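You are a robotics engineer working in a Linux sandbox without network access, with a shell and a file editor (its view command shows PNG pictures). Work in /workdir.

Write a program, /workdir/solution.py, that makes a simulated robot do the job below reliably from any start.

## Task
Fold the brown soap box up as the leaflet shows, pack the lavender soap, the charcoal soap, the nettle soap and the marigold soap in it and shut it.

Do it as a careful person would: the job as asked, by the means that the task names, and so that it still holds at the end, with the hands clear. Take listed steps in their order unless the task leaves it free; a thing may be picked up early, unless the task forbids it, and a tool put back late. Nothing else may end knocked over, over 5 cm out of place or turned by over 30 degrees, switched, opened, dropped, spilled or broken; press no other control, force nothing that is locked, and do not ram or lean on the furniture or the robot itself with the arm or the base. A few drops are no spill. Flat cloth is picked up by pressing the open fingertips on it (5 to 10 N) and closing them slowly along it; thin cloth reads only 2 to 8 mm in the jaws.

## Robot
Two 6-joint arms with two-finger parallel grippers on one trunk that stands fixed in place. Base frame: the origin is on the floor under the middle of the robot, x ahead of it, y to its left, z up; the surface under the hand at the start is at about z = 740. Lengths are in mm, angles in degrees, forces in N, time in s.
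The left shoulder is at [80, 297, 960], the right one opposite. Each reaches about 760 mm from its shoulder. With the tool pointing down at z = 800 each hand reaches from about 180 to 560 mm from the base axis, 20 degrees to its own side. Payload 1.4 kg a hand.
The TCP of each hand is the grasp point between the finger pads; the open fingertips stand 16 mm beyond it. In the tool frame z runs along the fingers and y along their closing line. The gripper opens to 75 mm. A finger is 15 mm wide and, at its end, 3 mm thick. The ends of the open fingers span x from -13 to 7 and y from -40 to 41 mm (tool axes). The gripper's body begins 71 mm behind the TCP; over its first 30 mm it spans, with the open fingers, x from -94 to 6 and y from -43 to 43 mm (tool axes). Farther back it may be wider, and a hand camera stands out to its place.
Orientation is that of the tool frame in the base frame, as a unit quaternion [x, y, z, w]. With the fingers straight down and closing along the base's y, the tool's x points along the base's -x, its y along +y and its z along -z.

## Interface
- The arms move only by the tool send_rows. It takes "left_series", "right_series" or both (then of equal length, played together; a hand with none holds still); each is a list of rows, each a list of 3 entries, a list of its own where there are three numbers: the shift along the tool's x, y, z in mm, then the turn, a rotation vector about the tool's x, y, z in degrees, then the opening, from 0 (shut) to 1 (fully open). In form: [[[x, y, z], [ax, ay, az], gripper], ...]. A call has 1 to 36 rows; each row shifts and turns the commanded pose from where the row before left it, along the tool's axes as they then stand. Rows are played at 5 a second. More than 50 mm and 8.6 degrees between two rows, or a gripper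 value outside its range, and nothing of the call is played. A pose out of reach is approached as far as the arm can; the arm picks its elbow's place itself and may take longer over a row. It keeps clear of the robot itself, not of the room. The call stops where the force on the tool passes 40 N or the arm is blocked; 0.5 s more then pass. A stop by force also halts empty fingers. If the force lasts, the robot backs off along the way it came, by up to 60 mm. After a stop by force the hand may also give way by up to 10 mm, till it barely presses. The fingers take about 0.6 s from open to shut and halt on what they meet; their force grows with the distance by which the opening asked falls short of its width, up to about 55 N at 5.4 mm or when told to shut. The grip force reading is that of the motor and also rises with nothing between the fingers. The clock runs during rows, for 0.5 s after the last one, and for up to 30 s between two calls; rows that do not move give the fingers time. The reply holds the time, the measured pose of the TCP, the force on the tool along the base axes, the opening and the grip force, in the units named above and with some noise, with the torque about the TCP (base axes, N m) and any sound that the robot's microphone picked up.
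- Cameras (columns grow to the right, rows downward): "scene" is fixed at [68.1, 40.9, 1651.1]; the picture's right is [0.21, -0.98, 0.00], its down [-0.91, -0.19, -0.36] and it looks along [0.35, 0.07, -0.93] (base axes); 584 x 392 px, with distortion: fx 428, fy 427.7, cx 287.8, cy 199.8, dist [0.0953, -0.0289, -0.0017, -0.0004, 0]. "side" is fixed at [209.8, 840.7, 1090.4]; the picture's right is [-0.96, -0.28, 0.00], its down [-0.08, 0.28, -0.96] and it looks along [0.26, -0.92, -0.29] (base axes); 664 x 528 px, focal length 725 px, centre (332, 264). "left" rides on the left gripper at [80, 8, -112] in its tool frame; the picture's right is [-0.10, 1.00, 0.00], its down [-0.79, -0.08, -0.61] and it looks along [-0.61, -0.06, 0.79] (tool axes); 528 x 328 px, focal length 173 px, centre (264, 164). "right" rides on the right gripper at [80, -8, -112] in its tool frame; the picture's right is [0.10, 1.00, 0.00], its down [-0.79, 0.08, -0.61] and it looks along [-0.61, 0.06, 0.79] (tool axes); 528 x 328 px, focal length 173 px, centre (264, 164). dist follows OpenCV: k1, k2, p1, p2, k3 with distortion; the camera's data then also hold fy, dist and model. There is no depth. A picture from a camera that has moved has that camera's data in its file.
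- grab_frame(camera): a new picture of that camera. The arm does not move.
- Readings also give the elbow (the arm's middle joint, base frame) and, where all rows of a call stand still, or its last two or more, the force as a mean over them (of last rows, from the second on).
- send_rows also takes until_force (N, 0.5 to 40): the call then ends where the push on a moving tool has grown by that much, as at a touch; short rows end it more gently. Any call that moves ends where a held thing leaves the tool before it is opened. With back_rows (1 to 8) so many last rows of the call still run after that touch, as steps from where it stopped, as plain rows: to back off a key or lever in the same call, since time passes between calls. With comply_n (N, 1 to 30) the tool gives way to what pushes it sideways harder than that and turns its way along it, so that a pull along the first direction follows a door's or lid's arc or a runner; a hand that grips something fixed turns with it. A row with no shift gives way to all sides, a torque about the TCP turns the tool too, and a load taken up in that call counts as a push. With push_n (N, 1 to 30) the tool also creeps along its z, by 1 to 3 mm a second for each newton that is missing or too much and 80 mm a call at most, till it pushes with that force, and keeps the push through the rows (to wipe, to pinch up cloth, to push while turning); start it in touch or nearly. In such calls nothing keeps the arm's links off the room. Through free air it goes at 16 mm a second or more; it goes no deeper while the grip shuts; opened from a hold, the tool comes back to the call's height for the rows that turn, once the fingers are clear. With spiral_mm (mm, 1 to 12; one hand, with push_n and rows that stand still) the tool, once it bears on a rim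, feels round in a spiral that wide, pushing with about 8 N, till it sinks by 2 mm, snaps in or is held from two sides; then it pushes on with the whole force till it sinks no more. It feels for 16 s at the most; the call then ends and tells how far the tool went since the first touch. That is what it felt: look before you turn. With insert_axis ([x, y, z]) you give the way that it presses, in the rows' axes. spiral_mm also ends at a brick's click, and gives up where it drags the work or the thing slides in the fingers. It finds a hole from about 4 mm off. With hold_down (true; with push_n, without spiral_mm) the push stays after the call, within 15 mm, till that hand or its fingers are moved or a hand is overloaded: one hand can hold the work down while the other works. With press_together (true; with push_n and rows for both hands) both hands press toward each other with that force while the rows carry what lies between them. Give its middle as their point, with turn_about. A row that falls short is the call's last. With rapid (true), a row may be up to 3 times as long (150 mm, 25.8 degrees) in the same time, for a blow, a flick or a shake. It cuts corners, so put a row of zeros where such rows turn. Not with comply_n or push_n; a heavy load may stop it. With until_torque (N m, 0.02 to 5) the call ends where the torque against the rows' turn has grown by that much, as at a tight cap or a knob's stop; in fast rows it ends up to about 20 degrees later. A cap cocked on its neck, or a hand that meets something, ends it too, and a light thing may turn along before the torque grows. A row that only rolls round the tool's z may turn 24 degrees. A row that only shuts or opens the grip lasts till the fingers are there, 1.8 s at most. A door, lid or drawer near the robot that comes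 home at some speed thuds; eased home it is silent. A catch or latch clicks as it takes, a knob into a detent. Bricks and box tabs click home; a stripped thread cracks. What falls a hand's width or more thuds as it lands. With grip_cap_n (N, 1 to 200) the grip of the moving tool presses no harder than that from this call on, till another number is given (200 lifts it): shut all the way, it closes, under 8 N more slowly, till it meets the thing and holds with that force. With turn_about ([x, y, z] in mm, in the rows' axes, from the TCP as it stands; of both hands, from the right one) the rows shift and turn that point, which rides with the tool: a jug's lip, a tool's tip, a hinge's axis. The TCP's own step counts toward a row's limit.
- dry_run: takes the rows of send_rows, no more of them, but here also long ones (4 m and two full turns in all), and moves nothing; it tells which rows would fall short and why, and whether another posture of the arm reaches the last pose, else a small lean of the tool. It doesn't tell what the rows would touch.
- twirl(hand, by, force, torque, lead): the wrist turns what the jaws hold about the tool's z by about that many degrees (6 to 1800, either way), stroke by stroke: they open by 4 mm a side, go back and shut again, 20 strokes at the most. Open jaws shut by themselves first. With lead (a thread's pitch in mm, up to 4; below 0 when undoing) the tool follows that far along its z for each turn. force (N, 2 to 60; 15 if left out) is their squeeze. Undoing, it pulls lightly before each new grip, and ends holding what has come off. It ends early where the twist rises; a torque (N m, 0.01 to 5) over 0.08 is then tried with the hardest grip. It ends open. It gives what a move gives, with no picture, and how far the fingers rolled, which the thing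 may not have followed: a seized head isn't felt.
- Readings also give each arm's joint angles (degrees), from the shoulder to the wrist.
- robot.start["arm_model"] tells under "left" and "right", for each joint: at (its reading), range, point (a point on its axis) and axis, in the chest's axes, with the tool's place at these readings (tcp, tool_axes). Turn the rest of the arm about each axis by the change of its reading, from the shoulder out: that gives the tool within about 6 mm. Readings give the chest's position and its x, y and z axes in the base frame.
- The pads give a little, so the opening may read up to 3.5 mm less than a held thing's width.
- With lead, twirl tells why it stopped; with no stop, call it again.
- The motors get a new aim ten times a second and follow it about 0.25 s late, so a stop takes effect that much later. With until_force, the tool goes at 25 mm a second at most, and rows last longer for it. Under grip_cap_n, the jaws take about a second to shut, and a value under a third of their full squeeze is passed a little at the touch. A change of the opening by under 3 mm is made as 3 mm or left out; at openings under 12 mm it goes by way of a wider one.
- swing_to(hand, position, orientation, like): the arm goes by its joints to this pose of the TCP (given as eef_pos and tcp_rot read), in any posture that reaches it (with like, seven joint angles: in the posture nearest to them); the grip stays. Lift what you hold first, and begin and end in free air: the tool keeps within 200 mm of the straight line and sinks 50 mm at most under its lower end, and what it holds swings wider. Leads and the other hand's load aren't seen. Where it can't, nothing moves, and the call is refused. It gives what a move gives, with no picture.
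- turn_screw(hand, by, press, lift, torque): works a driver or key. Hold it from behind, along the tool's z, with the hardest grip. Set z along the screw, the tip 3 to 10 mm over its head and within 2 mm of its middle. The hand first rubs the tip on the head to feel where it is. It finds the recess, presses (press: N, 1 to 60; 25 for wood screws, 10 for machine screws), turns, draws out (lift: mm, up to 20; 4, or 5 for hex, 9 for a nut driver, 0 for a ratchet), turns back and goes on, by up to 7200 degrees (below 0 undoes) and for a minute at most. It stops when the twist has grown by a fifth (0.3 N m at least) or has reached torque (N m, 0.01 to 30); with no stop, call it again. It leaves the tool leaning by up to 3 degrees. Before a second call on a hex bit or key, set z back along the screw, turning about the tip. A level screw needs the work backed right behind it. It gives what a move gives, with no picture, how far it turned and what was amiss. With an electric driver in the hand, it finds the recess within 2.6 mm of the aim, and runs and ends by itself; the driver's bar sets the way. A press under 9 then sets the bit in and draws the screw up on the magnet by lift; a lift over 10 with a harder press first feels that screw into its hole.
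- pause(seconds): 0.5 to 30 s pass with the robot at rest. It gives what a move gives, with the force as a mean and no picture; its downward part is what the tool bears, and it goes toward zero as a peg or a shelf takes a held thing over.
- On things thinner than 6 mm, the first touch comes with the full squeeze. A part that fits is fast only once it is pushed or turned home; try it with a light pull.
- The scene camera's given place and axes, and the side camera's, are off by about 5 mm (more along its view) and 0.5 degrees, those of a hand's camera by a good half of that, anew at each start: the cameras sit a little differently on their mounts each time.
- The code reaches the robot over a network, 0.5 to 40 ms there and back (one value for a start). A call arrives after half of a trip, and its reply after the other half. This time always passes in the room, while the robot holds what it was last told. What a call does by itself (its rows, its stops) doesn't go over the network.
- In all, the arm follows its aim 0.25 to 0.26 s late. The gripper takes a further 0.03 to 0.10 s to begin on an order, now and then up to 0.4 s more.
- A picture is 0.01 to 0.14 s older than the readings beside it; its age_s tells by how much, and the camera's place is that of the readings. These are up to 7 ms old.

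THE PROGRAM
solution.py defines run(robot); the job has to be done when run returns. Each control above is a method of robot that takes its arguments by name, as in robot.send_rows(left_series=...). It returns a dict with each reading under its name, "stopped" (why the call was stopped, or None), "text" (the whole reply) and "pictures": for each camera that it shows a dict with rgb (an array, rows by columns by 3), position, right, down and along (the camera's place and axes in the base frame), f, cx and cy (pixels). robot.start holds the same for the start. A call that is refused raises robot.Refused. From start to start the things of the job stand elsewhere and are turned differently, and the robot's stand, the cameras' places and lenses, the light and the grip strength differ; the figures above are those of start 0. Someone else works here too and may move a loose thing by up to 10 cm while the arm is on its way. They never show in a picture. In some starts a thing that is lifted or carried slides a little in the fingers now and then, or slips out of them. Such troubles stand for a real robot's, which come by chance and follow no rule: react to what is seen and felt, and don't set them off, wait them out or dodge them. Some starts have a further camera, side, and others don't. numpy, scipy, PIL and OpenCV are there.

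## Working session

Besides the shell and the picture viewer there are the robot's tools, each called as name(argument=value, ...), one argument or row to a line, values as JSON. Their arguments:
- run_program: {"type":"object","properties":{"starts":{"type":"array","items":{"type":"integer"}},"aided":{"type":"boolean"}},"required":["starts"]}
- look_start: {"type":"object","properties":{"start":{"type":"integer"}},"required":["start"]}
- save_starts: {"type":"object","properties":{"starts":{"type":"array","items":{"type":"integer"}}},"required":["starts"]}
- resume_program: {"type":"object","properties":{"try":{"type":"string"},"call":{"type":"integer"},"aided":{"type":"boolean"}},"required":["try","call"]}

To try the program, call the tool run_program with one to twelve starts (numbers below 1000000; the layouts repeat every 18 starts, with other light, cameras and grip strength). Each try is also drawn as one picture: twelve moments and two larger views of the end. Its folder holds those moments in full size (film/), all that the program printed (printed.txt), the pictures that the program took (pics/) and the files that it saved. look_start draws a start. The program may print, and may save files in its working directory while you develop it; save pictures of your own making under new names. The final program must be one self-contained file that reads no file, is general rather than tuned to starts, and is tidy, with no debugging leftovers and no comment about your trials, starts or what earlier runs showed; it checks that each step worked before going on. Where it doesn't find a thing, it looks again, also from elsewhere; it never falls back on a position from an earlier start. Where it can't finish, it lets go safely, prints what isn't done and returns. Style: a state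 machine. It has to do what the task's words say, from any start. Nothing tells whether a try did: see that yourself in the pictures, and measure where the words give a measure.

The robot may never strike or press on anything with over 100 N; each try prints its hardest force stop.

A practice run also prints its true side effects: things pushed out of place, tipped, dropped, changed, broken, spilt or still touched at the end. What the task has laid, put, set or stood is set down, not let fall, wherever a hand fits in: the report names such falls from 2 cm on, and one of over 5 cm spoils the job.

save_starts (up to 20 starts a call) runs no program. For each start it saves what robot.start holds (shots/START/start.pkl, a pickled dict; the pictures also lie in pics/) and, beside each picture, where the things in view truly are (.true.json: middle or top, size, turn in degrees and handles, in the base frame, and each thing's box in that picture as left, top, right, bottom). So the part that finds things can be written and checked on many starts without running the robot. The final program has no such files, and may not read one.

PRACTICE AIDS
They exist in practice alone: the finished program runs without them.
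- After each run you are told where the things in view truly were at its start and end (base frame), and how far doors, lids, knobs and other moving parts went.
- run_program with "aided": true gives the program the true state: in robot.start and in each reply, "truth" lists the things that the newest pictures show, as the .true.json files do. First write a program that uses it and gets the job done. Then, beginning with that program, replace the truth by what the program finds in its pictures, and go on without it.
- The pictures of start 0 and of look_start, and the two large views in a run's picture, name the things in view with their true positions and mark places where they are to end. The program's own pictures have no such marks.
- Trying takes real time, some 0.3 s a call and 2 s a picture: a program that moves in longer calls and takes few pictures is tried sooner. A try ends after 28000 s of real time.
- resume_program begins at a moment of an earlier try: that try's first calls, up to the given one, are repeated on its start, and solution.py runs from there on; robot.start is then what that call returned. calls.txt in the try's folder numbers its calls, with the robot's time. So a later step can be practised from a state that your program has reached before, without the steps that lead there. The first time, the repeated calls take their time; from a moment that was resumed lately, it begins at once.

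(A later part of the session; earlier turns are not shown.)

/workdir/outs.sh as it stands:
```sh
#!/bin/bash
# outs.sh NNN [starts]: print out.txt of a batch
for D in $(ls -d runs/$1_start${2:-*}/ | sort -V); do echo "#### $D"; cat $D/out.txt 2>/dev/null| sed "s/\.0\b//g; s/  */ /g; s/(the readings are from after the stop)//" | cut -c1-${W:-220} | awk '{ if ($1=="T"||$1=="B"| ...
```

```bash
cd /workdir && wc -l src/*.py && cat src/j_main.py && cat src/y_dev.py
```

```text
   120 src/a_geom.py
   168 src/b_arm.py
   110 src/c_view.py
   181 src/d_box.py
   113 src/d_soap.py
   195 src/d_track.py
   213 src/e_rig.py
   174 src/f_setup.py
   388 src/g_fold.py
   163 src/h_soap.py
   236 src/i_shut.py
   225 src/j_main.py
   179 src/y_dev.py
  2465 total


# ---------------------------------------------------------------- the states
# Each state looks at what is known, does one thing about it and comes round again to check that,
# or names the next state.

def locate_soaps(rig):
    """Finds all four soaps: from above, and where that does not show them, with the hand cameras."""
    views = [rig.overview()]
    found = find_soaps(rig, views, FLAT)
    for x, y in ((None, None), (400, 230), (470, 120), (330, 120)):
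        for arm in rig.arms:
            if len(found) < len(SOAP_NAMES):
                if x:
                    rig.swing({arm: [Aim((x, y * arm.side, TABLE + 190), orient(-25 * arm.side, 35), OPENING)]})
                    rig.rest()
                views += [rig.look(arm), rig.overview()]
                found = {**find_soaps(rig, views[-2:], FLAT), **found}
                rig.park(arm)
    if len(found) < len(SOAP_NAMES):
        found = {**find_soaps(rig, views, ON_EDGE), **found}
    if len(found) < len(SOAP_NAMES):
        raise Trouble("not all soaps are to be seen")
    rig.soaps = found


def on_station(rig, x):
    """Whether the box stands at x on its lane; if not, takes it there."""
    box = rig.box
    overreaching = lid_rise(box) < 6 and box.outline()[:, 0].max() > rig.room[1] + 10
    if (abs(box.pose - (x, rig.lane, 0)) < (16, 22, 6)).all() and not overreaching:
        return True
    shift_box(rig, x)
    rig.inspect()
    return False


def surveying(rig):
    survey(rig)
    locate_soaps(rig)
    rig.table |= raster([soap.outline(20) for soap in rig.soaps.values()])
    rig.lane = choose_lane(rig)
    return clearing


def clearing(rig):
    for soap in in_the_way(rig, rig.lane):
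        put_aside(rig, soap)
        locate_soaps(rig)
        return clearing
    rig.inspect()
    return turning


def turning(rig):
    if abs(rig.box.heading) <= SKEW:
        return raising_sides
    turn_blank(rig)
    rig.inspect()
    return turning


def raising_sides(rig):
    for arm in rig.arms:
        if rig.box.folds[arm.name + " side"] < 76:
            raise_side(rig, arm)
            rig.inspect()
            return raising_sides
    return folding_back_ears


def folding_back_ears(rig):
    for arm in rig.arms:
        if rig.box.folds[arm.name + " back ear"] < 78:
            if on_station(rig, stations(rig)[0]):
                fold_ear(rig, arm, 1)
                rig.inspect()
            return folding_back_ears
    return easing_back


def easing_back(rig):
    if lid_rise(rig.box) > 26:
        return folding_front_ears
    if lid_rise(rig.box) > 6:
        raise_back(rig)
        rig.inspect()
    elif on_station(rig, stations(rig)[0]):
        tip_tray(rig)
        rig.inspect()
        if lid_rise(rig.box) < 6:
            rig.room = rig.room[0], max(rig.box.outline()[:, 0].max() - 15, rig.room[0] + 443)
    return easing_back


def folding_front_ears(rig):
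    for arm in rig.arms:
        if rig.box.folds[arm.name + " front ear"] < 72:
            if on_station(rig, stations(rig)[1]):
                fold_ear(rig, arm, -1)
                rig.inspect()
            return folding_front_ears
    return raising_front


def raising_front(rig):
    if not on_station(rig, stations(rig)[1]):
        return raising_front
    if sum(front_folds(rig.box)) < 38:
        pry_front(rig)
        rig.inspect()
    if sum(front_folds(rig.box)) < 25:
        return raising_front
    knead_front(rig)
    rig.inspect()
    return rolling_front


def rolling_front(rig):
    if front_is_locked(rig.box):
        return seating_front
    front, bend = front_folds(rig.box)
    if front < 29 or bend < 22:
        return raising_front
    if on_station(rig, stations(rig)[1]):
        roll_front(rig)
        rig.inspect()
    return rolling_front


def seating_front(rig):
    seat_front(rig)
    rig.inspect()
    if not front_is_locked(rig.box):
        return rolling_front
    tray = [name for name in PANELS if name.split()[-1] in ("front", "top", "inner", "side", "ear")]
    rig.box.folds.update(dict.fromkeys(tray, 89.5))
    rig.box.fixed.update(tray)
    return packing


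def packing(rig):
    if not on_station(rig, stations(rig)[2]):
        return packing
    locate_soaps(rig)
    loose = [rig.soaps[name] for name in SOAP_NAMES if not is_packed(rig, rig.soaps[name])]
    if not loose:
        return folding_flap
    pack_soap(rig, loose[0])
    rig.inspect()
    return packing


def folding_flap(rig):
    if rig.box.folds["flap"] > 42:
        return folding_wings
    if on_station(rig, stations(rig)[2]):
        fold_flap(rig)
        rig.inspect()
    return folding_flap


def folding_wings(rig):
    for arm in rig.arms:
        if rig.box.folds[arm.name + " wing"] < 40:
            if on_station(rig, stations(rig)[2]):
                fold_wing(rig, arm)
                rig.inspect()
            return folding_wings
    return lowering_lid


def lowering_lid(rig):
    if lid_slope(rig.box) < 40:
        return tucking
    if on_station(rig, stations(rig)[2]):
        lower_lid(rig)
        rig.inspect()
    return lowering_lid


def tucking(rig):
    slope, inside = lid_slope(rig.box), on_flap(rig.box)[0] > -70 and lid_slope(rig.box) < 13
    if slope > 40:
        return lowering_lid
    if not is_covered(rig):
        rig.box.folds.update({"back": 42, "lid": 35, "left wing": 58, "right wing": 58})
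        rig.unsure = LID_LOOSE
    elif inside and slope < 3:
        return None
    elif inside:
        press_lid(rig)
    elif slope < 18:
        lift_lid(rig)
    else:
        tuck_flap(rig)
    rig.inspect()
    return tucking


def recover(rig):
    """After a step has gone wrong: lets go, and looks at what has become of the box."""
    for _ in range(2):
        try:
            rig.let_go()
            if rig.lane is not None:
                rig.inspect()
            return
        except (Trouble, rig.robot.Refused) as trouble:
            print("while letting go:", trouble)


def run(robot):
    rig, state, visits = Rig(robot), surveying, {}
    while state:
        visits[state] = visits.get(state, 0) + 1
        if visits[state] > (14 if state in (clearing, packing) else 8):
            print("Not done: gave up while %s." % state.__name__.replace("_", " "))
            return
        try:
            state = state(rig)
        except (Trouble, robot.Refused) as trouble:
            print("%s: %s" % (state.__name__.replace("_", " "), trouble))
            recover(rig)
    print("The box is folded, packed and shut.")

# ---- dev hooks
import pickle, builtins, copy, time
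np.set_printoptions(suppress=True, linewidth=200, precision=1)
_f = open('out.txt', 'w'); _v = open('verb.txt', 'w')
def note(*a, only=False):
    for f in (_v,) if only else (_f, _v): builtins.print(*[round(float(x), 2) if isinstance(x, (float, np.floating)) else x for x in a], file=f, flush=True)
def print(*a): note('##', *a)
class Abort(BaseException): pass
DEV = dict(truth_box=False, truth_soap=False, stop=None, visits=4, troubles=4, verbose=False, resume=None)
class Spy:
    def __init__(s, robot):
        s.robot = robot; s.start = robot.start; s.Refused = robot.Refused; s.n = 0; s.T = {}; s.when = {}; s.seen = []; s.log = []; s.rig = None; s.tag = ''; s.truth(robot.start)
    def truth(s, r):
        if r.get('truth') is not None and r.get('pictures'):
            s.seen = []
            for t in r['truth']:
                k = t['name'].replace('brown soap box', '').strip() or 'box'; s.T[k] = t; s.seen.append(k); s.when[k] = s.n
    def __getattr__(s, name):
        def call(**kw):
            try: r = getattr(s.robot, name)(**kw)
            finally: s.n += 1
            s.truth(r)
            if name == 'grab_frame':
                c = kw['camera']; p = dict(r['pictures'][c]); p['rgb'] = cv2.imencode('.png', p['rgb'])[1]; g = s.rig
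                s.log.append(dict(n=s.n, cam=c, pic=p, T=dict(s.T), when=dict(s.when), seen=list(s.seen), tag=s.tag, box=dump(g.box), unsure=dict(g.unsure),
                                  arms=dump(g.arms), scene=g.scene, soaps=dump(g.soaps)))
            elif name != 'dry_run':
                extra = [l for l in r['text'].split('\n') if not l.startswith(('t:', 'left_', 'right_', 'chest', 'left joints allow', 'right joints allow', 'stops so far'))]
                if extra or r['stopped']: note('   !', s.n, [l.replace('the commanded pose is now the measured one', '').replace('approached as far as the arm can', '') for l in extra])
            return r
        return call
SAVED = {}; TOLD = {}; SPY = []
def keep(rig, tag):
    spy = rig.robot; d = {k: v for k, v in rig.__dict__.items() if k not in ('robot', 'reply')}
    SAVED[spy.n] = pickle.dumps(dict(n=spy.n, t=rig.reply["t"], T=spy.T, when=spy.when, d=dump(d), state=tag))
def dump(x):
    if isinstance(x, (Arm, Box, Aim, Soap)): return ('@', type(x).__name__, {k: dump(v) for k, v in x.__dict__.items()})
    if isinstance(x, dict): return {k: dump(v) for k, v in x.items()}
    if isinstance(x, list): return [dump(v) for v in x]
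    return copy.deepcopy(x)
def undump(x):
    if isinstance(x, tuple) and len(x) == 3 and isinstance(x[0], str) and x[0] == '@':
        o = object.__new__(globals()[x[1]]); o.__dict__.update(undump(x[2]))
    if isinstance(x, tuple) and len(x) == 3 and isinstance(x[0], str) and x[0] == '@':
        if x[1] == 'Soap' and not hasattr(o, 'size'): o.size = FLAT
        if x[1] == 'Box' and not hasattr(o, 'fixed'):
            o.fixed = {'base'}
            if front_is_locked(o) and o.folds['flap'] > 30:
                tray = [name for name in PANELS if name.split()[-1] in ("front", "top", "inner", "side", "ear")]; o.folds.update(dict.fromkeys(tray, 89.5)); o.fixed.update(tray)
        return o
    if isinstance(x, dict): return {k: undump(v) for k, v in x.items()}
    if isinstance(x, list): return [undump(v) for v in x]
    return x
def begin(robot, resume=None):
    spy = Spy(robot); SPY[:] = [spy]
    if not resume: spy.rig = Rig(spy); return spy.rig, surveying
    if isinstance(resume, list):
        def far(r):
            d = undump(pickle.loads(pickle.load(open('/workdir/runs/%s/keep.pkl' % r[0], 'rb'))[r[1]])['d'])
            return sum(np.linalg.norm(a.motor_pose[0] - robot.start[a.name + '_eef_pos']) for a in d['arms']) + abs(pickle.loads(pickle.load(open('/workdir/runs/%s/keep.pkl' % r[0], 'rb'))[r[1]]).get('t', robot.start['t']) - robot.start['t'])
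        resume = min(resume, key=far); note('resume', resume, far(resume))
    SAVED.update({n: v for n, v in pickle.load(open('/workdir/runs/%s/keep.pkl' % resume[0], 'rb')).items() if n <= resume[1]})
    k = pickle.loads(SAVED[resume[1]]); rig = object.__new__(Rig); rig.__dict__.update(undump(k['d']))
    if not hasattr(rig, 'table'): rig.table = np.ones((len(XS), len(YS)), bool)
    if not hasattr(rig, 'tried'): rig.tried = {}
    rig.left, rig.right = rig.arms; rig.robot = spy; rig.reply = robot.start; spy.n = k['n']; spy.T = k['T']; spy.when = k['when']; spy.rig = rig
    return rig, globals()[{'folding_front': 'raising_front'}.get(k['state'], k['state'])]
def finish(rig):
    pickle.dump(rig.robot.log, open('log.pkl', 'wb')); pickle.dump(SAVED, open('keep.pkl', 'wb'))
ints = lambda v: ','.join('%d' % round(x) for x in v)
def say(rig, arm, tag='', only=False):
    a = arm.aim; R1 = arm.pose[1]; b = rig.box; Q = yaw(-b.heading)
    note(' ', arm.name[0], rig.robot.n, ints(b.local(a.place)), ints(Q @ a.force) if a.force.any() else '', 'tip', ints(b.local(arm.point(a.point))), 'rot', ints(Q @ unrot(R1 @ a.R.T)), 'F', ints(Q @ arm.force), 'w%.1f' % arm.width, tag, only=only)
short = lambda k: ''.join(w[0] for w in k.split()).upper() if k != 'flap' else 'FL'
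def angles(rig, *cams):
    seen = set(); T = rig.robot.T
    for c in cams: rig.picture(c); seen |= set(rig.robot.seen)
    if 'box' not in T: return ''
    b = T['box']
    now = {short(k): '%.0f' % T[k]['now'] for k in sorted(seen) if 'now' in T[k]}
    if 'box' in seen: now['box'] = '%d,%d,%d/%d/%d' % (*b['centre'], wrap(b['yaw'] + 90), b['tilt'])
    out = ' '.join('%s=%s' % (k, v) for k, v in now.items() if v != TOLD.get(k, '0') and (v != '-0' or k in TOLD)); TOLD.update(now)
    return '[' + out + ']'
TNAME = {'front': 'front wall', 'top': 'wall top', 'inner': 'inner wall', 'back': 'back wall', 'lid': 'lid', 'flap': 'lid flap', 'left wing': 'left lid wing', 'right wing': 'right lid wing'}
def tpose(T):
    b = T['box']; return vec(b['centre'][0], b['centre'][1], wrap(b['yaw'] + 90))
def tback(T):
    l = T['lid']; p = tpose(T)
    return float(bearing((vec(*l['centre'][:2]) - p[:2]) @ vec(cos(p[2]), sin(p[2])) - END_U, l['centre'][2] - 741.3) - bearing(39.3 + 68.8 * cos(l['now']), 68.8 * sin(l['now'])))
def warp(off, x, y, h):
    a, b = off; d = b[2] - a[2]; return (*(b[:2] + yaw(d)[:2, :2] @ (vec(x, y) - a[:2])), wrap(h + d))
def tbox(T, off=None, when=None):
    box = Box(*(warp(off, *tpose(T)) if off else tpose(T)))
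    for k in PANELS:
        t = T.get(TNAME.get(k, k))
        if t and 'now' in t: box.folds[k] = t['now']
    if when and 'lid' in T and when.get('back wall', -9) < when['lid'] - 6: box.folds['back'] = tback(T)
    return box
def tell(box, old=None):
    return '%.0f,%.0f,%.0f ' % tuple(box.pose) + ' '.join('%s=%.0f' % (short(k), v) for k, v in box.folds.items() if abs(v - (old.folds[k] if old else 0)) > 3.5)
def overlay(view, box, scale=2, colour=(0, 255, 0)):
    im = cv2.resize(np.ascontiguousarray(view.picture['rgb'][..., ::-1]), None, fx=scale, fy=scale, interpolation=cv2.INTER_CUBIC)
    return wire(im, view, box, scale, colour)
def wire(im, view, box, scale, colour):
    F = box.frames()
    for k, (_, o, _, _) in PANELS.items():
        R, t = F[k]; P = np.c_[o, np.full(len(o), CARD / 2)] @ R.T + t
        if (view.local(P)[:, 2] > 10).all():
            cv2.polylines(im, [np.int32(((view.project(P) + .5) * scale - .5) * 16)], True, colour, 1, cv2.LINE_AA, 4)
    return im
def tsoap(rig, name):
    t = rig.robot.T[name + ' soap']; x, y, h = warp(rig.off, *t['centre'][:2], t['yaw'])
    return Soap(name, x, y, h, CARD if t['centre'][2] > 753.5 else 0.0)

def patch(rig):
    G = globals(); spy = rig.robot; real = {k: G.get(k) for k in ('survey', 'track', 'find_soaps', 'fit_soap')}; last = [None]
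    def survey_(rig):
        real['survey'](rig); note('survey', tell(rig.box), 'edge', rig.edge, 'room', np.round(rig.room), 'stations', np.round(stations(rig)))
        if 'box' in spy.T: rig.off = tpose(spy.T), rig.box.pose; note('off', rig.off[1] - rig.off[0])
    def track_(box, views, unsure):
        try:
            if not DEV['truth_box']: return real['track'](box, views, unsure)
            t = tbox(spy.T, rig.off, spy.when); box.x, box.y, box.heading = t.pose; box.folds.update(t.folds)
        finally:
            if 'box' in spy.T:
                t = tbox(spy.T, rig.off, spy.when); fresh = [k for k in PANELS if spy.when.get(TNAME.get(k, k), -9) > spy.n - 4]
                for k in PANELS:
                    if k not in fresh: t.folds[k] = box.folds[k] if abs(box.folds[k] - t.folds[k]) > 14 else t.folds[k]
                e = box.pose - t.pose; d = {k: box.folds[k] - v for k, v in t.folds.items()}; d['top'] += d.pop('inner')
                err = (ints(e) + ' ' if (abs(e) > (3.5, 3.5, 1.8)).any() else '') + ' '.join('%s%+.0f' % (short(k), v) for k, v in d.items() if abs(v) > 12.5 and not (front_is_locked(t) and front_is_locked(box) and ('ear' in k or k == 'top')))
                note('   T', tell(t, last[0]), 'tilt %d' % spy.T['box']['tilt'] if spy.T['box']['tilt'] else '', 'ERR ' + err if err else ''); last[0] = t
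            else: note('   B', tell(box, last[0])); last[0] = copy.deepcopy(box)
    def find_soaps_(rig, views, size):
        if DEV['truth_soap']: return {n: tsoap(rig, n) for n in SOAP_NAMES if spy.when.get(n + ' soap', -9) > spy.n - len(views)}
        return real['find_soaps'](rig, views, size)
    def fit_soap_(rig, view, soap):
        if not DEV['truth_soap']: return real['fit_soap'](rig, view, soap)
        s = tsoap(rig, soap.name); s.heading = soap.heading + wrap(s.heading - soap.heading, 180); return s
    G.update(survey=survey_, track=track_, find_soaps=find_soaps_, fit_soap=fit_soap_)
    def traced(name):
        f = G[name]
        def g(rig, *a, **k):
            note(' >', name, spy.n, *[x.name if hasattr(x, 'name') else np.round(x) if isinstance(x, float) else '' if isinstance(x, tuple) else x for x in a]); spy.tag = name
            if name == 'carry_soap': p = a[1]; note('     ', p[0].name, '(%.0f,%.0f,%.0f)' % (a[0].x, a[0].y, a[0].heading), '->(%.0f,%.0f)' % (p[1].x, p[1].y), p[2:])
            try: f(rig, *a, **k); spy.tag = ''
            except Trouble:
                for arm in rig.arms: say(rig, arm)
                if DEV.get('snap', True):
                    for c in ('left', 'right', 'side' if 'side' in spy.start['pictures'] else 'scene'): rig.picture(c)
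                spy.tag = ''; raise
        G[name] = g
    for n in ('turn_blank shift_box raise_side fold_ear tip_tray raise_back pry_front knead_front shove_soap roll_front seat_front carry_soap fold_flap fold_wing lower_lid lift_lid tuck_flap press_lid').split(): traced(n)
    play = Rig.play
    def play_(self, plans, *a, **o):
        play(self, plans, *a, **o)
        v = DEV['verbose'] or {}
        for arm in plans:
            if not spy.tag or not self.box: continue
            c = v[spy.tag](arm, len(plans)) if spy.tag in v else ()
            say(self, arm, angles(self, *c) if c else '', only=True)
    Rig.play = play_

def run(robot):
    rig, state = begin(robot, DEV['resume']); patch(rig); visits = {}; troubles = 0; t0 = time.time()
    try:
        while state:
            name = state.__name__
            visits[name] = visits.get(name, 0) + 1; keep(rig, name)
            if name == DEV['stop']: break
            if visits[name] > DEV['visits'] + {'clearing': 4, 'packing': 6, 'turning': 2, 'raising_sides': 4, 'folding_back_ears': 2, 'folding_front_ears': 2, 'raising_front': 2, 'rolling_front': 2, 'folding_wings': 2}.get(name, 0): note('GAVE UP', name); return
            try: state = state(rig)
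            except (Trouble, robot.Refused) as trouble:
                note('## TROUBLE', rig.robot.n, name, str(trouble)[:60]); troubles += 1
                if troubles > DEV['troubles']: return
                recover(rig)
        note('END', rig.robot.n, 't', rig.reply['t'], 'real', time.time() - t0, 'clicks', rig.clicks)
    except Abort: note('ABORT')
    finally: finish(rig)
```

```bash
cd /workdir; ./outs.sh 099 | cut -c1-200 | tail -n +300
```

```text
 > raise_back 293 T 349,21,-0 B=34 LW=8 
 > shift_box 311 395 T 394,18,-0 
 > fold_ear 325 left -1 T 393,24,-2 LFE=83 
 > fold_ear 341 right -1 T 392,20,-2 RFE=83 
 > pry_front 356 T 394,21,-3 ERR T+19
 > pry_front 373 T 397,20,-1 F=23 
 > knead_front 390 T 397,21,-1 F=44 T=42 
 > roll_front 413
 ! 435 ['heard: click, click'] T 400,27,-4 F=89 T=87 I=92 LS=90 LFE=90 RS=90 RFE=90 RBE=87 
 > seat_front 445 T 400,27,-4 
 > shift_box 459 362 T 358,20,-0 
 > carry_soap 477 lavender left (352,297,-1) ->(395,62) (0, 180, 0) T 358,20,-0 LBE=88 
 > carry_soap 502 charcoal left (451,240,-2) ->(334,61) (0, 180, 0) T 358,20,-0 
 > carry_soap 527 nettle right (300,-174,-6) ->(395,-24) (0, 0, 0) T 358,20,-0 
 > carry_soap 554 marigold right (476,-280,-13) ->(335,-25) (0, 0, 0) T 358,20,-0 
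 > fold_flap 578 T 361,18,-1 FL=62 
 > fold_wing 604 left T 360,18,-1 L=24 LW=56 
 > fold_wing 633 right T 360,18,-1 FL=54 RW=55 
 > lower_lid 654 T 348,16,-0 B=90 L=76 LW=87 RW=88 ERR LW+13 RW+18
 > lift_lid 675 T 350,16,-0 L=71 
 > tuck_flap 688 T 349,18,-0 L=94 FL=88 ERR RW-13
END 721 t 1113.1 real 1749.13 clicks 2
#### runs/099_start103/

survey 419,39,-10 edge 260 room [220. 707.] stations [360. 438. 362.]
off [-0.7 -4.4 0.1]
 > carry_soap 45 charcoal left (473,241,44) ->(450,245) (0, 0, 0) T 419,39,-10 
 > raise_side 69 left T 419,39,-10 LS=84 LFE=-26 LBE=-26 
 > raise_side 106 right T 418,40,-10 RS=88 RFE=-39 RBE=-39 
 > shift_box 143 360 T 362,31,0 
 > fold_ear 156 left 1 T 361,33,0 LBE=94 
 > fold_ear 178 right 1 T 361,30,0 RBE=95 ERR T-13
 > tip_tray 200 T 361,30,0 B=6 ERR T-13
 > tip_tray 221 T 362,30,0 ERR T-13
 > raise_back 243 T 362,30,1 B=35 LW=9 ERR T-13
 > shift_box 261 438 T 434,29,0 
 > fold_ear 276 left -1 T 432,34,1 FL=-16 LFE=82 
 > fold_ear 292 right -1 T 431,30,1 RFE=82 
 > pry_front 308 T 436,31,-1 
 > pry_front 325 T 440,32,2 
 > pry_front 342 T 444,33,0 
 > pry_front 359 T 440,33,0 
 > pry_front 376 T 443,34,-2 
 > pry_front 393 T 439,33,-2 
 > pry_front 410 T 442,35,-4 F=4 
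 > pry_front 427 T 445,36,0 F=20 T=37 
 > knead_front 444 T 445,37,-1 F=36 T=55 
 > roll_front 467
 ! 484 ['stopped in row 6 (left hand): the held thing left the tool; ']
 ! 486 ['heard: click, click'] T 447,42,-3 F=89 T=89 I=90 LS=89 LFE=90 RS=90 RFE=90 
 > seat_front 506 T 447,42,-3 
 > shift_box 522 362 T 360,29,0 FL=0 ERR FL-14
 > carry_soap 542 lavender left (354,257,-72) ->(397,74) (0, 180, 0) T 360,29,0 ERR FL-14
 > carry_soap 568 charcoal left (451,248,0) ->(336,73) (0, 180, 0) T 360,29,0 
 > carry_soap 594 nettle right (630,-194,-72) ->(450,-310) (90, 90, 36) T 360,29,0 
 > carry_soap 623 nettle right (450,-302,-2) ->(396,-13) (0, 0, 0) T 360,29,0 RBE=85 
 > carry_soap 652 marigold right (488,-216,-66) ->(336,-13) (0, 0, 0) T 360,29,0 
 > fold_flap 679 T 364,27,-1 FL=62 RBE=90 
 > fold_wing 708 left T 364,27,-1 L=29 LW=56 
 > fold_wing 737 right T 364,27,-1 B=46 L=18 FL=56 RW=56 
 > lower_lid 759 T 357,28,-1 B=91 L=76 FL=51 LW=87 RW=88 ERR LW+13 RW+20
 > lift_lid 782 T 359,28,-1 B=87 L=71 FL=60 
 > tuck_flap 795 T 356,32,0 L=94 FL=88 ERR RW-13
END 831 t 1377.9 real 2006.37 clicks 2
#### runs/099_start104/

survey 372,-42,8 edge 210 room [170. 659.] stations [360 395 362]
off [ 0.5 2.3 -0.2] T 372,-42,8 
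 > raise_side 56 left
 ! 66 ['stopped in row 10 (left hand): the force on the tool passed its limit at 40 N ; ']
 l 66 -8,122,1 0,-3,-1 tip -8,138,3 rot 0,1,1 F 0,1,1 w30 
 r 66 -8,-10,3 0,0,-25 tip -7,-6,9 rot 2,0,0 F 1,0,1 w0 
## TROUBLE 69 raising_sides stopped in row 10 (left hand): the force on the tool passed T 372,-42,8 LS=5 
 > raise_side 84 left T 371,-41,8 LS=85 LFE=-30 LBE=-30 
 > raise_side 120 right
 ! 127 ['stopped in row 6 (left hand): the force on the tool passed its limit at 40 N ; ']
 l 127 -8,10,3 0,-6,-25 tip -10,7,10 rot -2,2,0 F 0,-1,1 w0 
 r 127 -8,-124,28 0,15,1 tip -6,-122,15 rot 0,0,1 F -3,-1,1 w46 
## TROUBLE 130 raising_sides stopped in row 6 (left hand): the force on the tool passed i T 371,-37,8 
 > raise_side 145 right T 370,-36,8 RS=81 RFE=-12 RBE=-12 
 > shift_box 184 360 T 361,-11,-0 
 > fold_ear 198 left 1 T 361,-11,-0 LBE=95 
 > fold_ear 220 right 1 T 360,-11,-0 RBE=94 
 > tip_tray 242 T 360,-11,-0 B=6 
 > shift_box 263 348 T 345,-10,-0 
 > tip_tray 279 T 345,-10,-0 B=12 
 > raise_back 300 T 345,-11,-0 B=34 RW=8 
 > shift_box 318 395 T 392,-8,-0 
 > fold_ear 333 left -1 T 391,-5,-1 LFE=83 
 > fold_ear 349 right -1 T 391,-7,1 RFE=83 
 > pry_front 365 T 393,-6,3 
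 > pry_front 382 T 396,-7,-0 F=26 T=10 
 > knead_front 399 T 395,-6,-0 F=40 T=44 
 > roll_front 423
 ! 447 ['heard: click, click'] T 396,-8,2 F=89 T=83 I=96 LS=90 LFE=90 RS=90 RFE=90 
 > seat_front 456 T 396,-8,2 T=88 I=90 
 > shift_box 472 362 T 362,-10,-0 
 > carry_soap 494 lavender left (394,225,2) ->(398,32) (0, 180, 0) T 362,-10,-0 
 > carry_soap 527 charcoal left (571,210,59) ->(338,33) (180, 180, 0) T 362,-10,-0 
 > carry_soap 560 nettle right (304,-294,-64) ->(397,-54) (0, 0, 0) T 362,-10,-0 RBE=89 
 > carry_soap 588 marigold right (554,-248,-21) ->(338,-54) (0, 0, 12) T 362,-10,-0 
 > fold_flap 612 T 363,-9,-0 FL=60 
 > fold_wing 641 left T 363,-8,1 L=18 LW=55 ERR B+13
 > fold_wing 667 right T 363,-8,1 L=23 FL=50 RW=55 ERR B+13
 > lower_lid 692 T 347,-9,1 B=85 L=81 LW=87 RW=87 ERR 5,0,1 
 > lift_lid 713 T 351,-9,2 L=74 FL=58 
 > tuck_flap 726 T 350,-11,2 L=93 FL=86 
END 758 t 1180.7 real 1840.51 clicks 2
#### runs/099_start106/

survey 310,-41,11 edge 160 room [148. 603.] stations [320. 395. 362.]
off [-2.1 2.1 -0.3]
 > carry_soap 51 charcoal left (436,136,18) ->(435,180) (0, 0, 0)
 l 58 155,152,11 tip 154,152,24 rot 0,0,0 F 0,1,8 w69.1 
 r 58 -73,-280,175 tip -74,-280,174 rot 0,1,0 F 0,0,0 w75 
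## TROUBLE 61 clearing a finger landed on the charcoal soap T 310,-41,11 
 > carry_soap 74 charcoal left (436,136,18) ->(435,180) (0, 0, 0)
 > carry_soap 86 charcoal left (386,178,15) ->(385,180) (0, 0, 0) T 310,-41,11 
 > raise_side 118 left T 309,-42,11 LS=86 LFE=-34 LBE=-34 
 > raise_side 159 right T 309,-42,11 RS=82 RFE=-24 RBE=-24 
 > shift_box 197 320 T 319,-1,-0 
 > fold_ear 211 left 1 T 319,-1,-0 LBE=94 
 > fold_ear 233 right 1 T 319,-1,-0 RBE=94 
 > tip_tray 255 T 319,-3,1 B=6 
 > shift_box 275 308 T 305,-3,-0 
 > tip_tray 289 T 310,-3,-1 
 > raise_back 309 T 310,-3,-0 B=34 RW=7 
 > shift_box 327 395 T 393,-0,-0 
 > fold_ear 342 left -1 T 391,4,-1 LFE=83 
 > fold_ear 358 right -1 T 391,2,1 RFE=84 
 > pry_front 374 T 395,1,-1 F=28 T=13 RBE=89 
 > knead_front 391 T 393,1,-1 F=44 T=40 
 > roll_front 415
 ! 431 ['stopped in row 5 (right hand): the held thing left the tool; ']
 ! 442 ['heard: click, click'] T 393,-1,2 F=89 T=83 I=96 LS=89 LFE=90 RS=89 RFE=90 
 > seat_front 451 T 393,-1,2 
 > shift_box 465 362 T 361,-0,-0 ERR FL-14
 > carry_soap 489 lavender left (292,197,-60) ->(399,41) (0, 180, 0) T 361,-0,-0 ERR FL-14
 > carry_soap 524 charcoal left (385,180,-3) ->(338,42) (0, 180, 0) T 361,-0,-0 ERR FL-14
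 > carry_soap 559 nettle right (380,-374,-29) ->(398,-44) (0, 0, 0) T 361,-0,-0 ERR FL-14
 > carry_soap 592 marigold right (398,-281,63) ->(339,-44) (0, 0, 0) T 361,-0,-0 ERR FL-14
 > fold_flap 618 T 361,1,-0 FL=58 
 > fold_wing 645 left T 362,1,-0 L=19 FL=53 LW=57 
 > fold_wing 673 right T 362,1,-0 L=28 FL=48 RW=54 
 > lower_lid 701 T 347,-1,1 B=81 L=67 LW=86 RW=86 
 > tuck_flap 724 T 345,-2,1 B=90 L=93 FL=87 LBE=92 ERR RW-13
END 757 t 1081 real 1611.92 clicks 2
#### runs/099_start107/

survey 477,-21,4 edge 265 room [225. 761.] stations [360. 443. 362.]
off [2.1 2.8 0. ]
 > carry_soap 45 charcoal left (591,180,-24) ->(460,190) (0, 0, 24) T 477,-21,4 
 > raise_side 70 left T 477,-22,4 LS=87 LFE=-36 LBE=-36 
 > raise_side 110 right T 477,-22,4 RS=88 RFE=-37 RBE=-37 
 > shift_box 147 360 T 363,-20,-1 
 > fold_ear 163 left 1 T 363,-17,-1 LBE=94 
 > fold_ear 185 right 1 T 362,-20,-1 RBE=95 
 > tip_tray 209 T 363,-20,-1 B=6 
 > tip_tray 230 T 363,-21,-1 B=10 
 > raise_back 250 T 363,-21,-1 B=34 RW=9 
 > shift_box 268 443 T 443,-18,0 ERR FL-14
 > fold_ear 284 left -1 T 440,-11,1 FL=-18 LFE=82 
 > fold_ear 299 right -1 T 437,-19,0 RFE=82 
 > pry_front 317 T 440,-20,1 
 > pry_front 334 T 443,-19,-1 
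 > pry_front 351 T 445,-21,1 F=23 T=28 
 > knead_front 368 T 445,-22,1 F=38 T=45 
 > roll_front 390
 ! 412 ['heard: click, click'] T 447,-27,3 F=89 T=87 I=92 LS=91 LFE=90 RS=91 RFE=90 
 > seat_front 422 T 447,-27,3 
 > shift_box 437 362 T 363,-21,0 
 > carry_soap 453 lavender left (367,176,-60) ->(399,21) (0, 180, 0) T 363,-21,0 
 > carry_soap 479 charcoal left (460,192,-0) ->(339,22) (0, 180, 0) T 363,-21,0 FL=-1 ERR FL-13
 > carry_soap 503 nettle right (522,-223,0) ->(398,-65) (0, 0, 6) T 363,-21,0 RBE=89 ERR FL-13
 > carry_soap 532 marigold right (519,-344,-86) ->(339,-64) (0, 0, 0) T 363,-21,0 ERR FL-13
 > fold_flap 556 T 365,-19,0 FL=62 
 > fold_wing 584 left T 365,-19,0 L=22 LW=56 
 > fold_wing 613 right T 365,-19,1 RW=56 
 > lower_lid 635 T 348,-20,1 B=87 L=80 LW=88 RW=88 ERR LW+14
 > lift_lid 656 T 351,-19,2 L=75 ERR RW+20
 > tuck_flap 668 T 347,-24,1 L=96 FL=90 ERR 4,0,0 LW+13 RW+19
END 703 t 1128.5 real 1664.99 clicks 2
```

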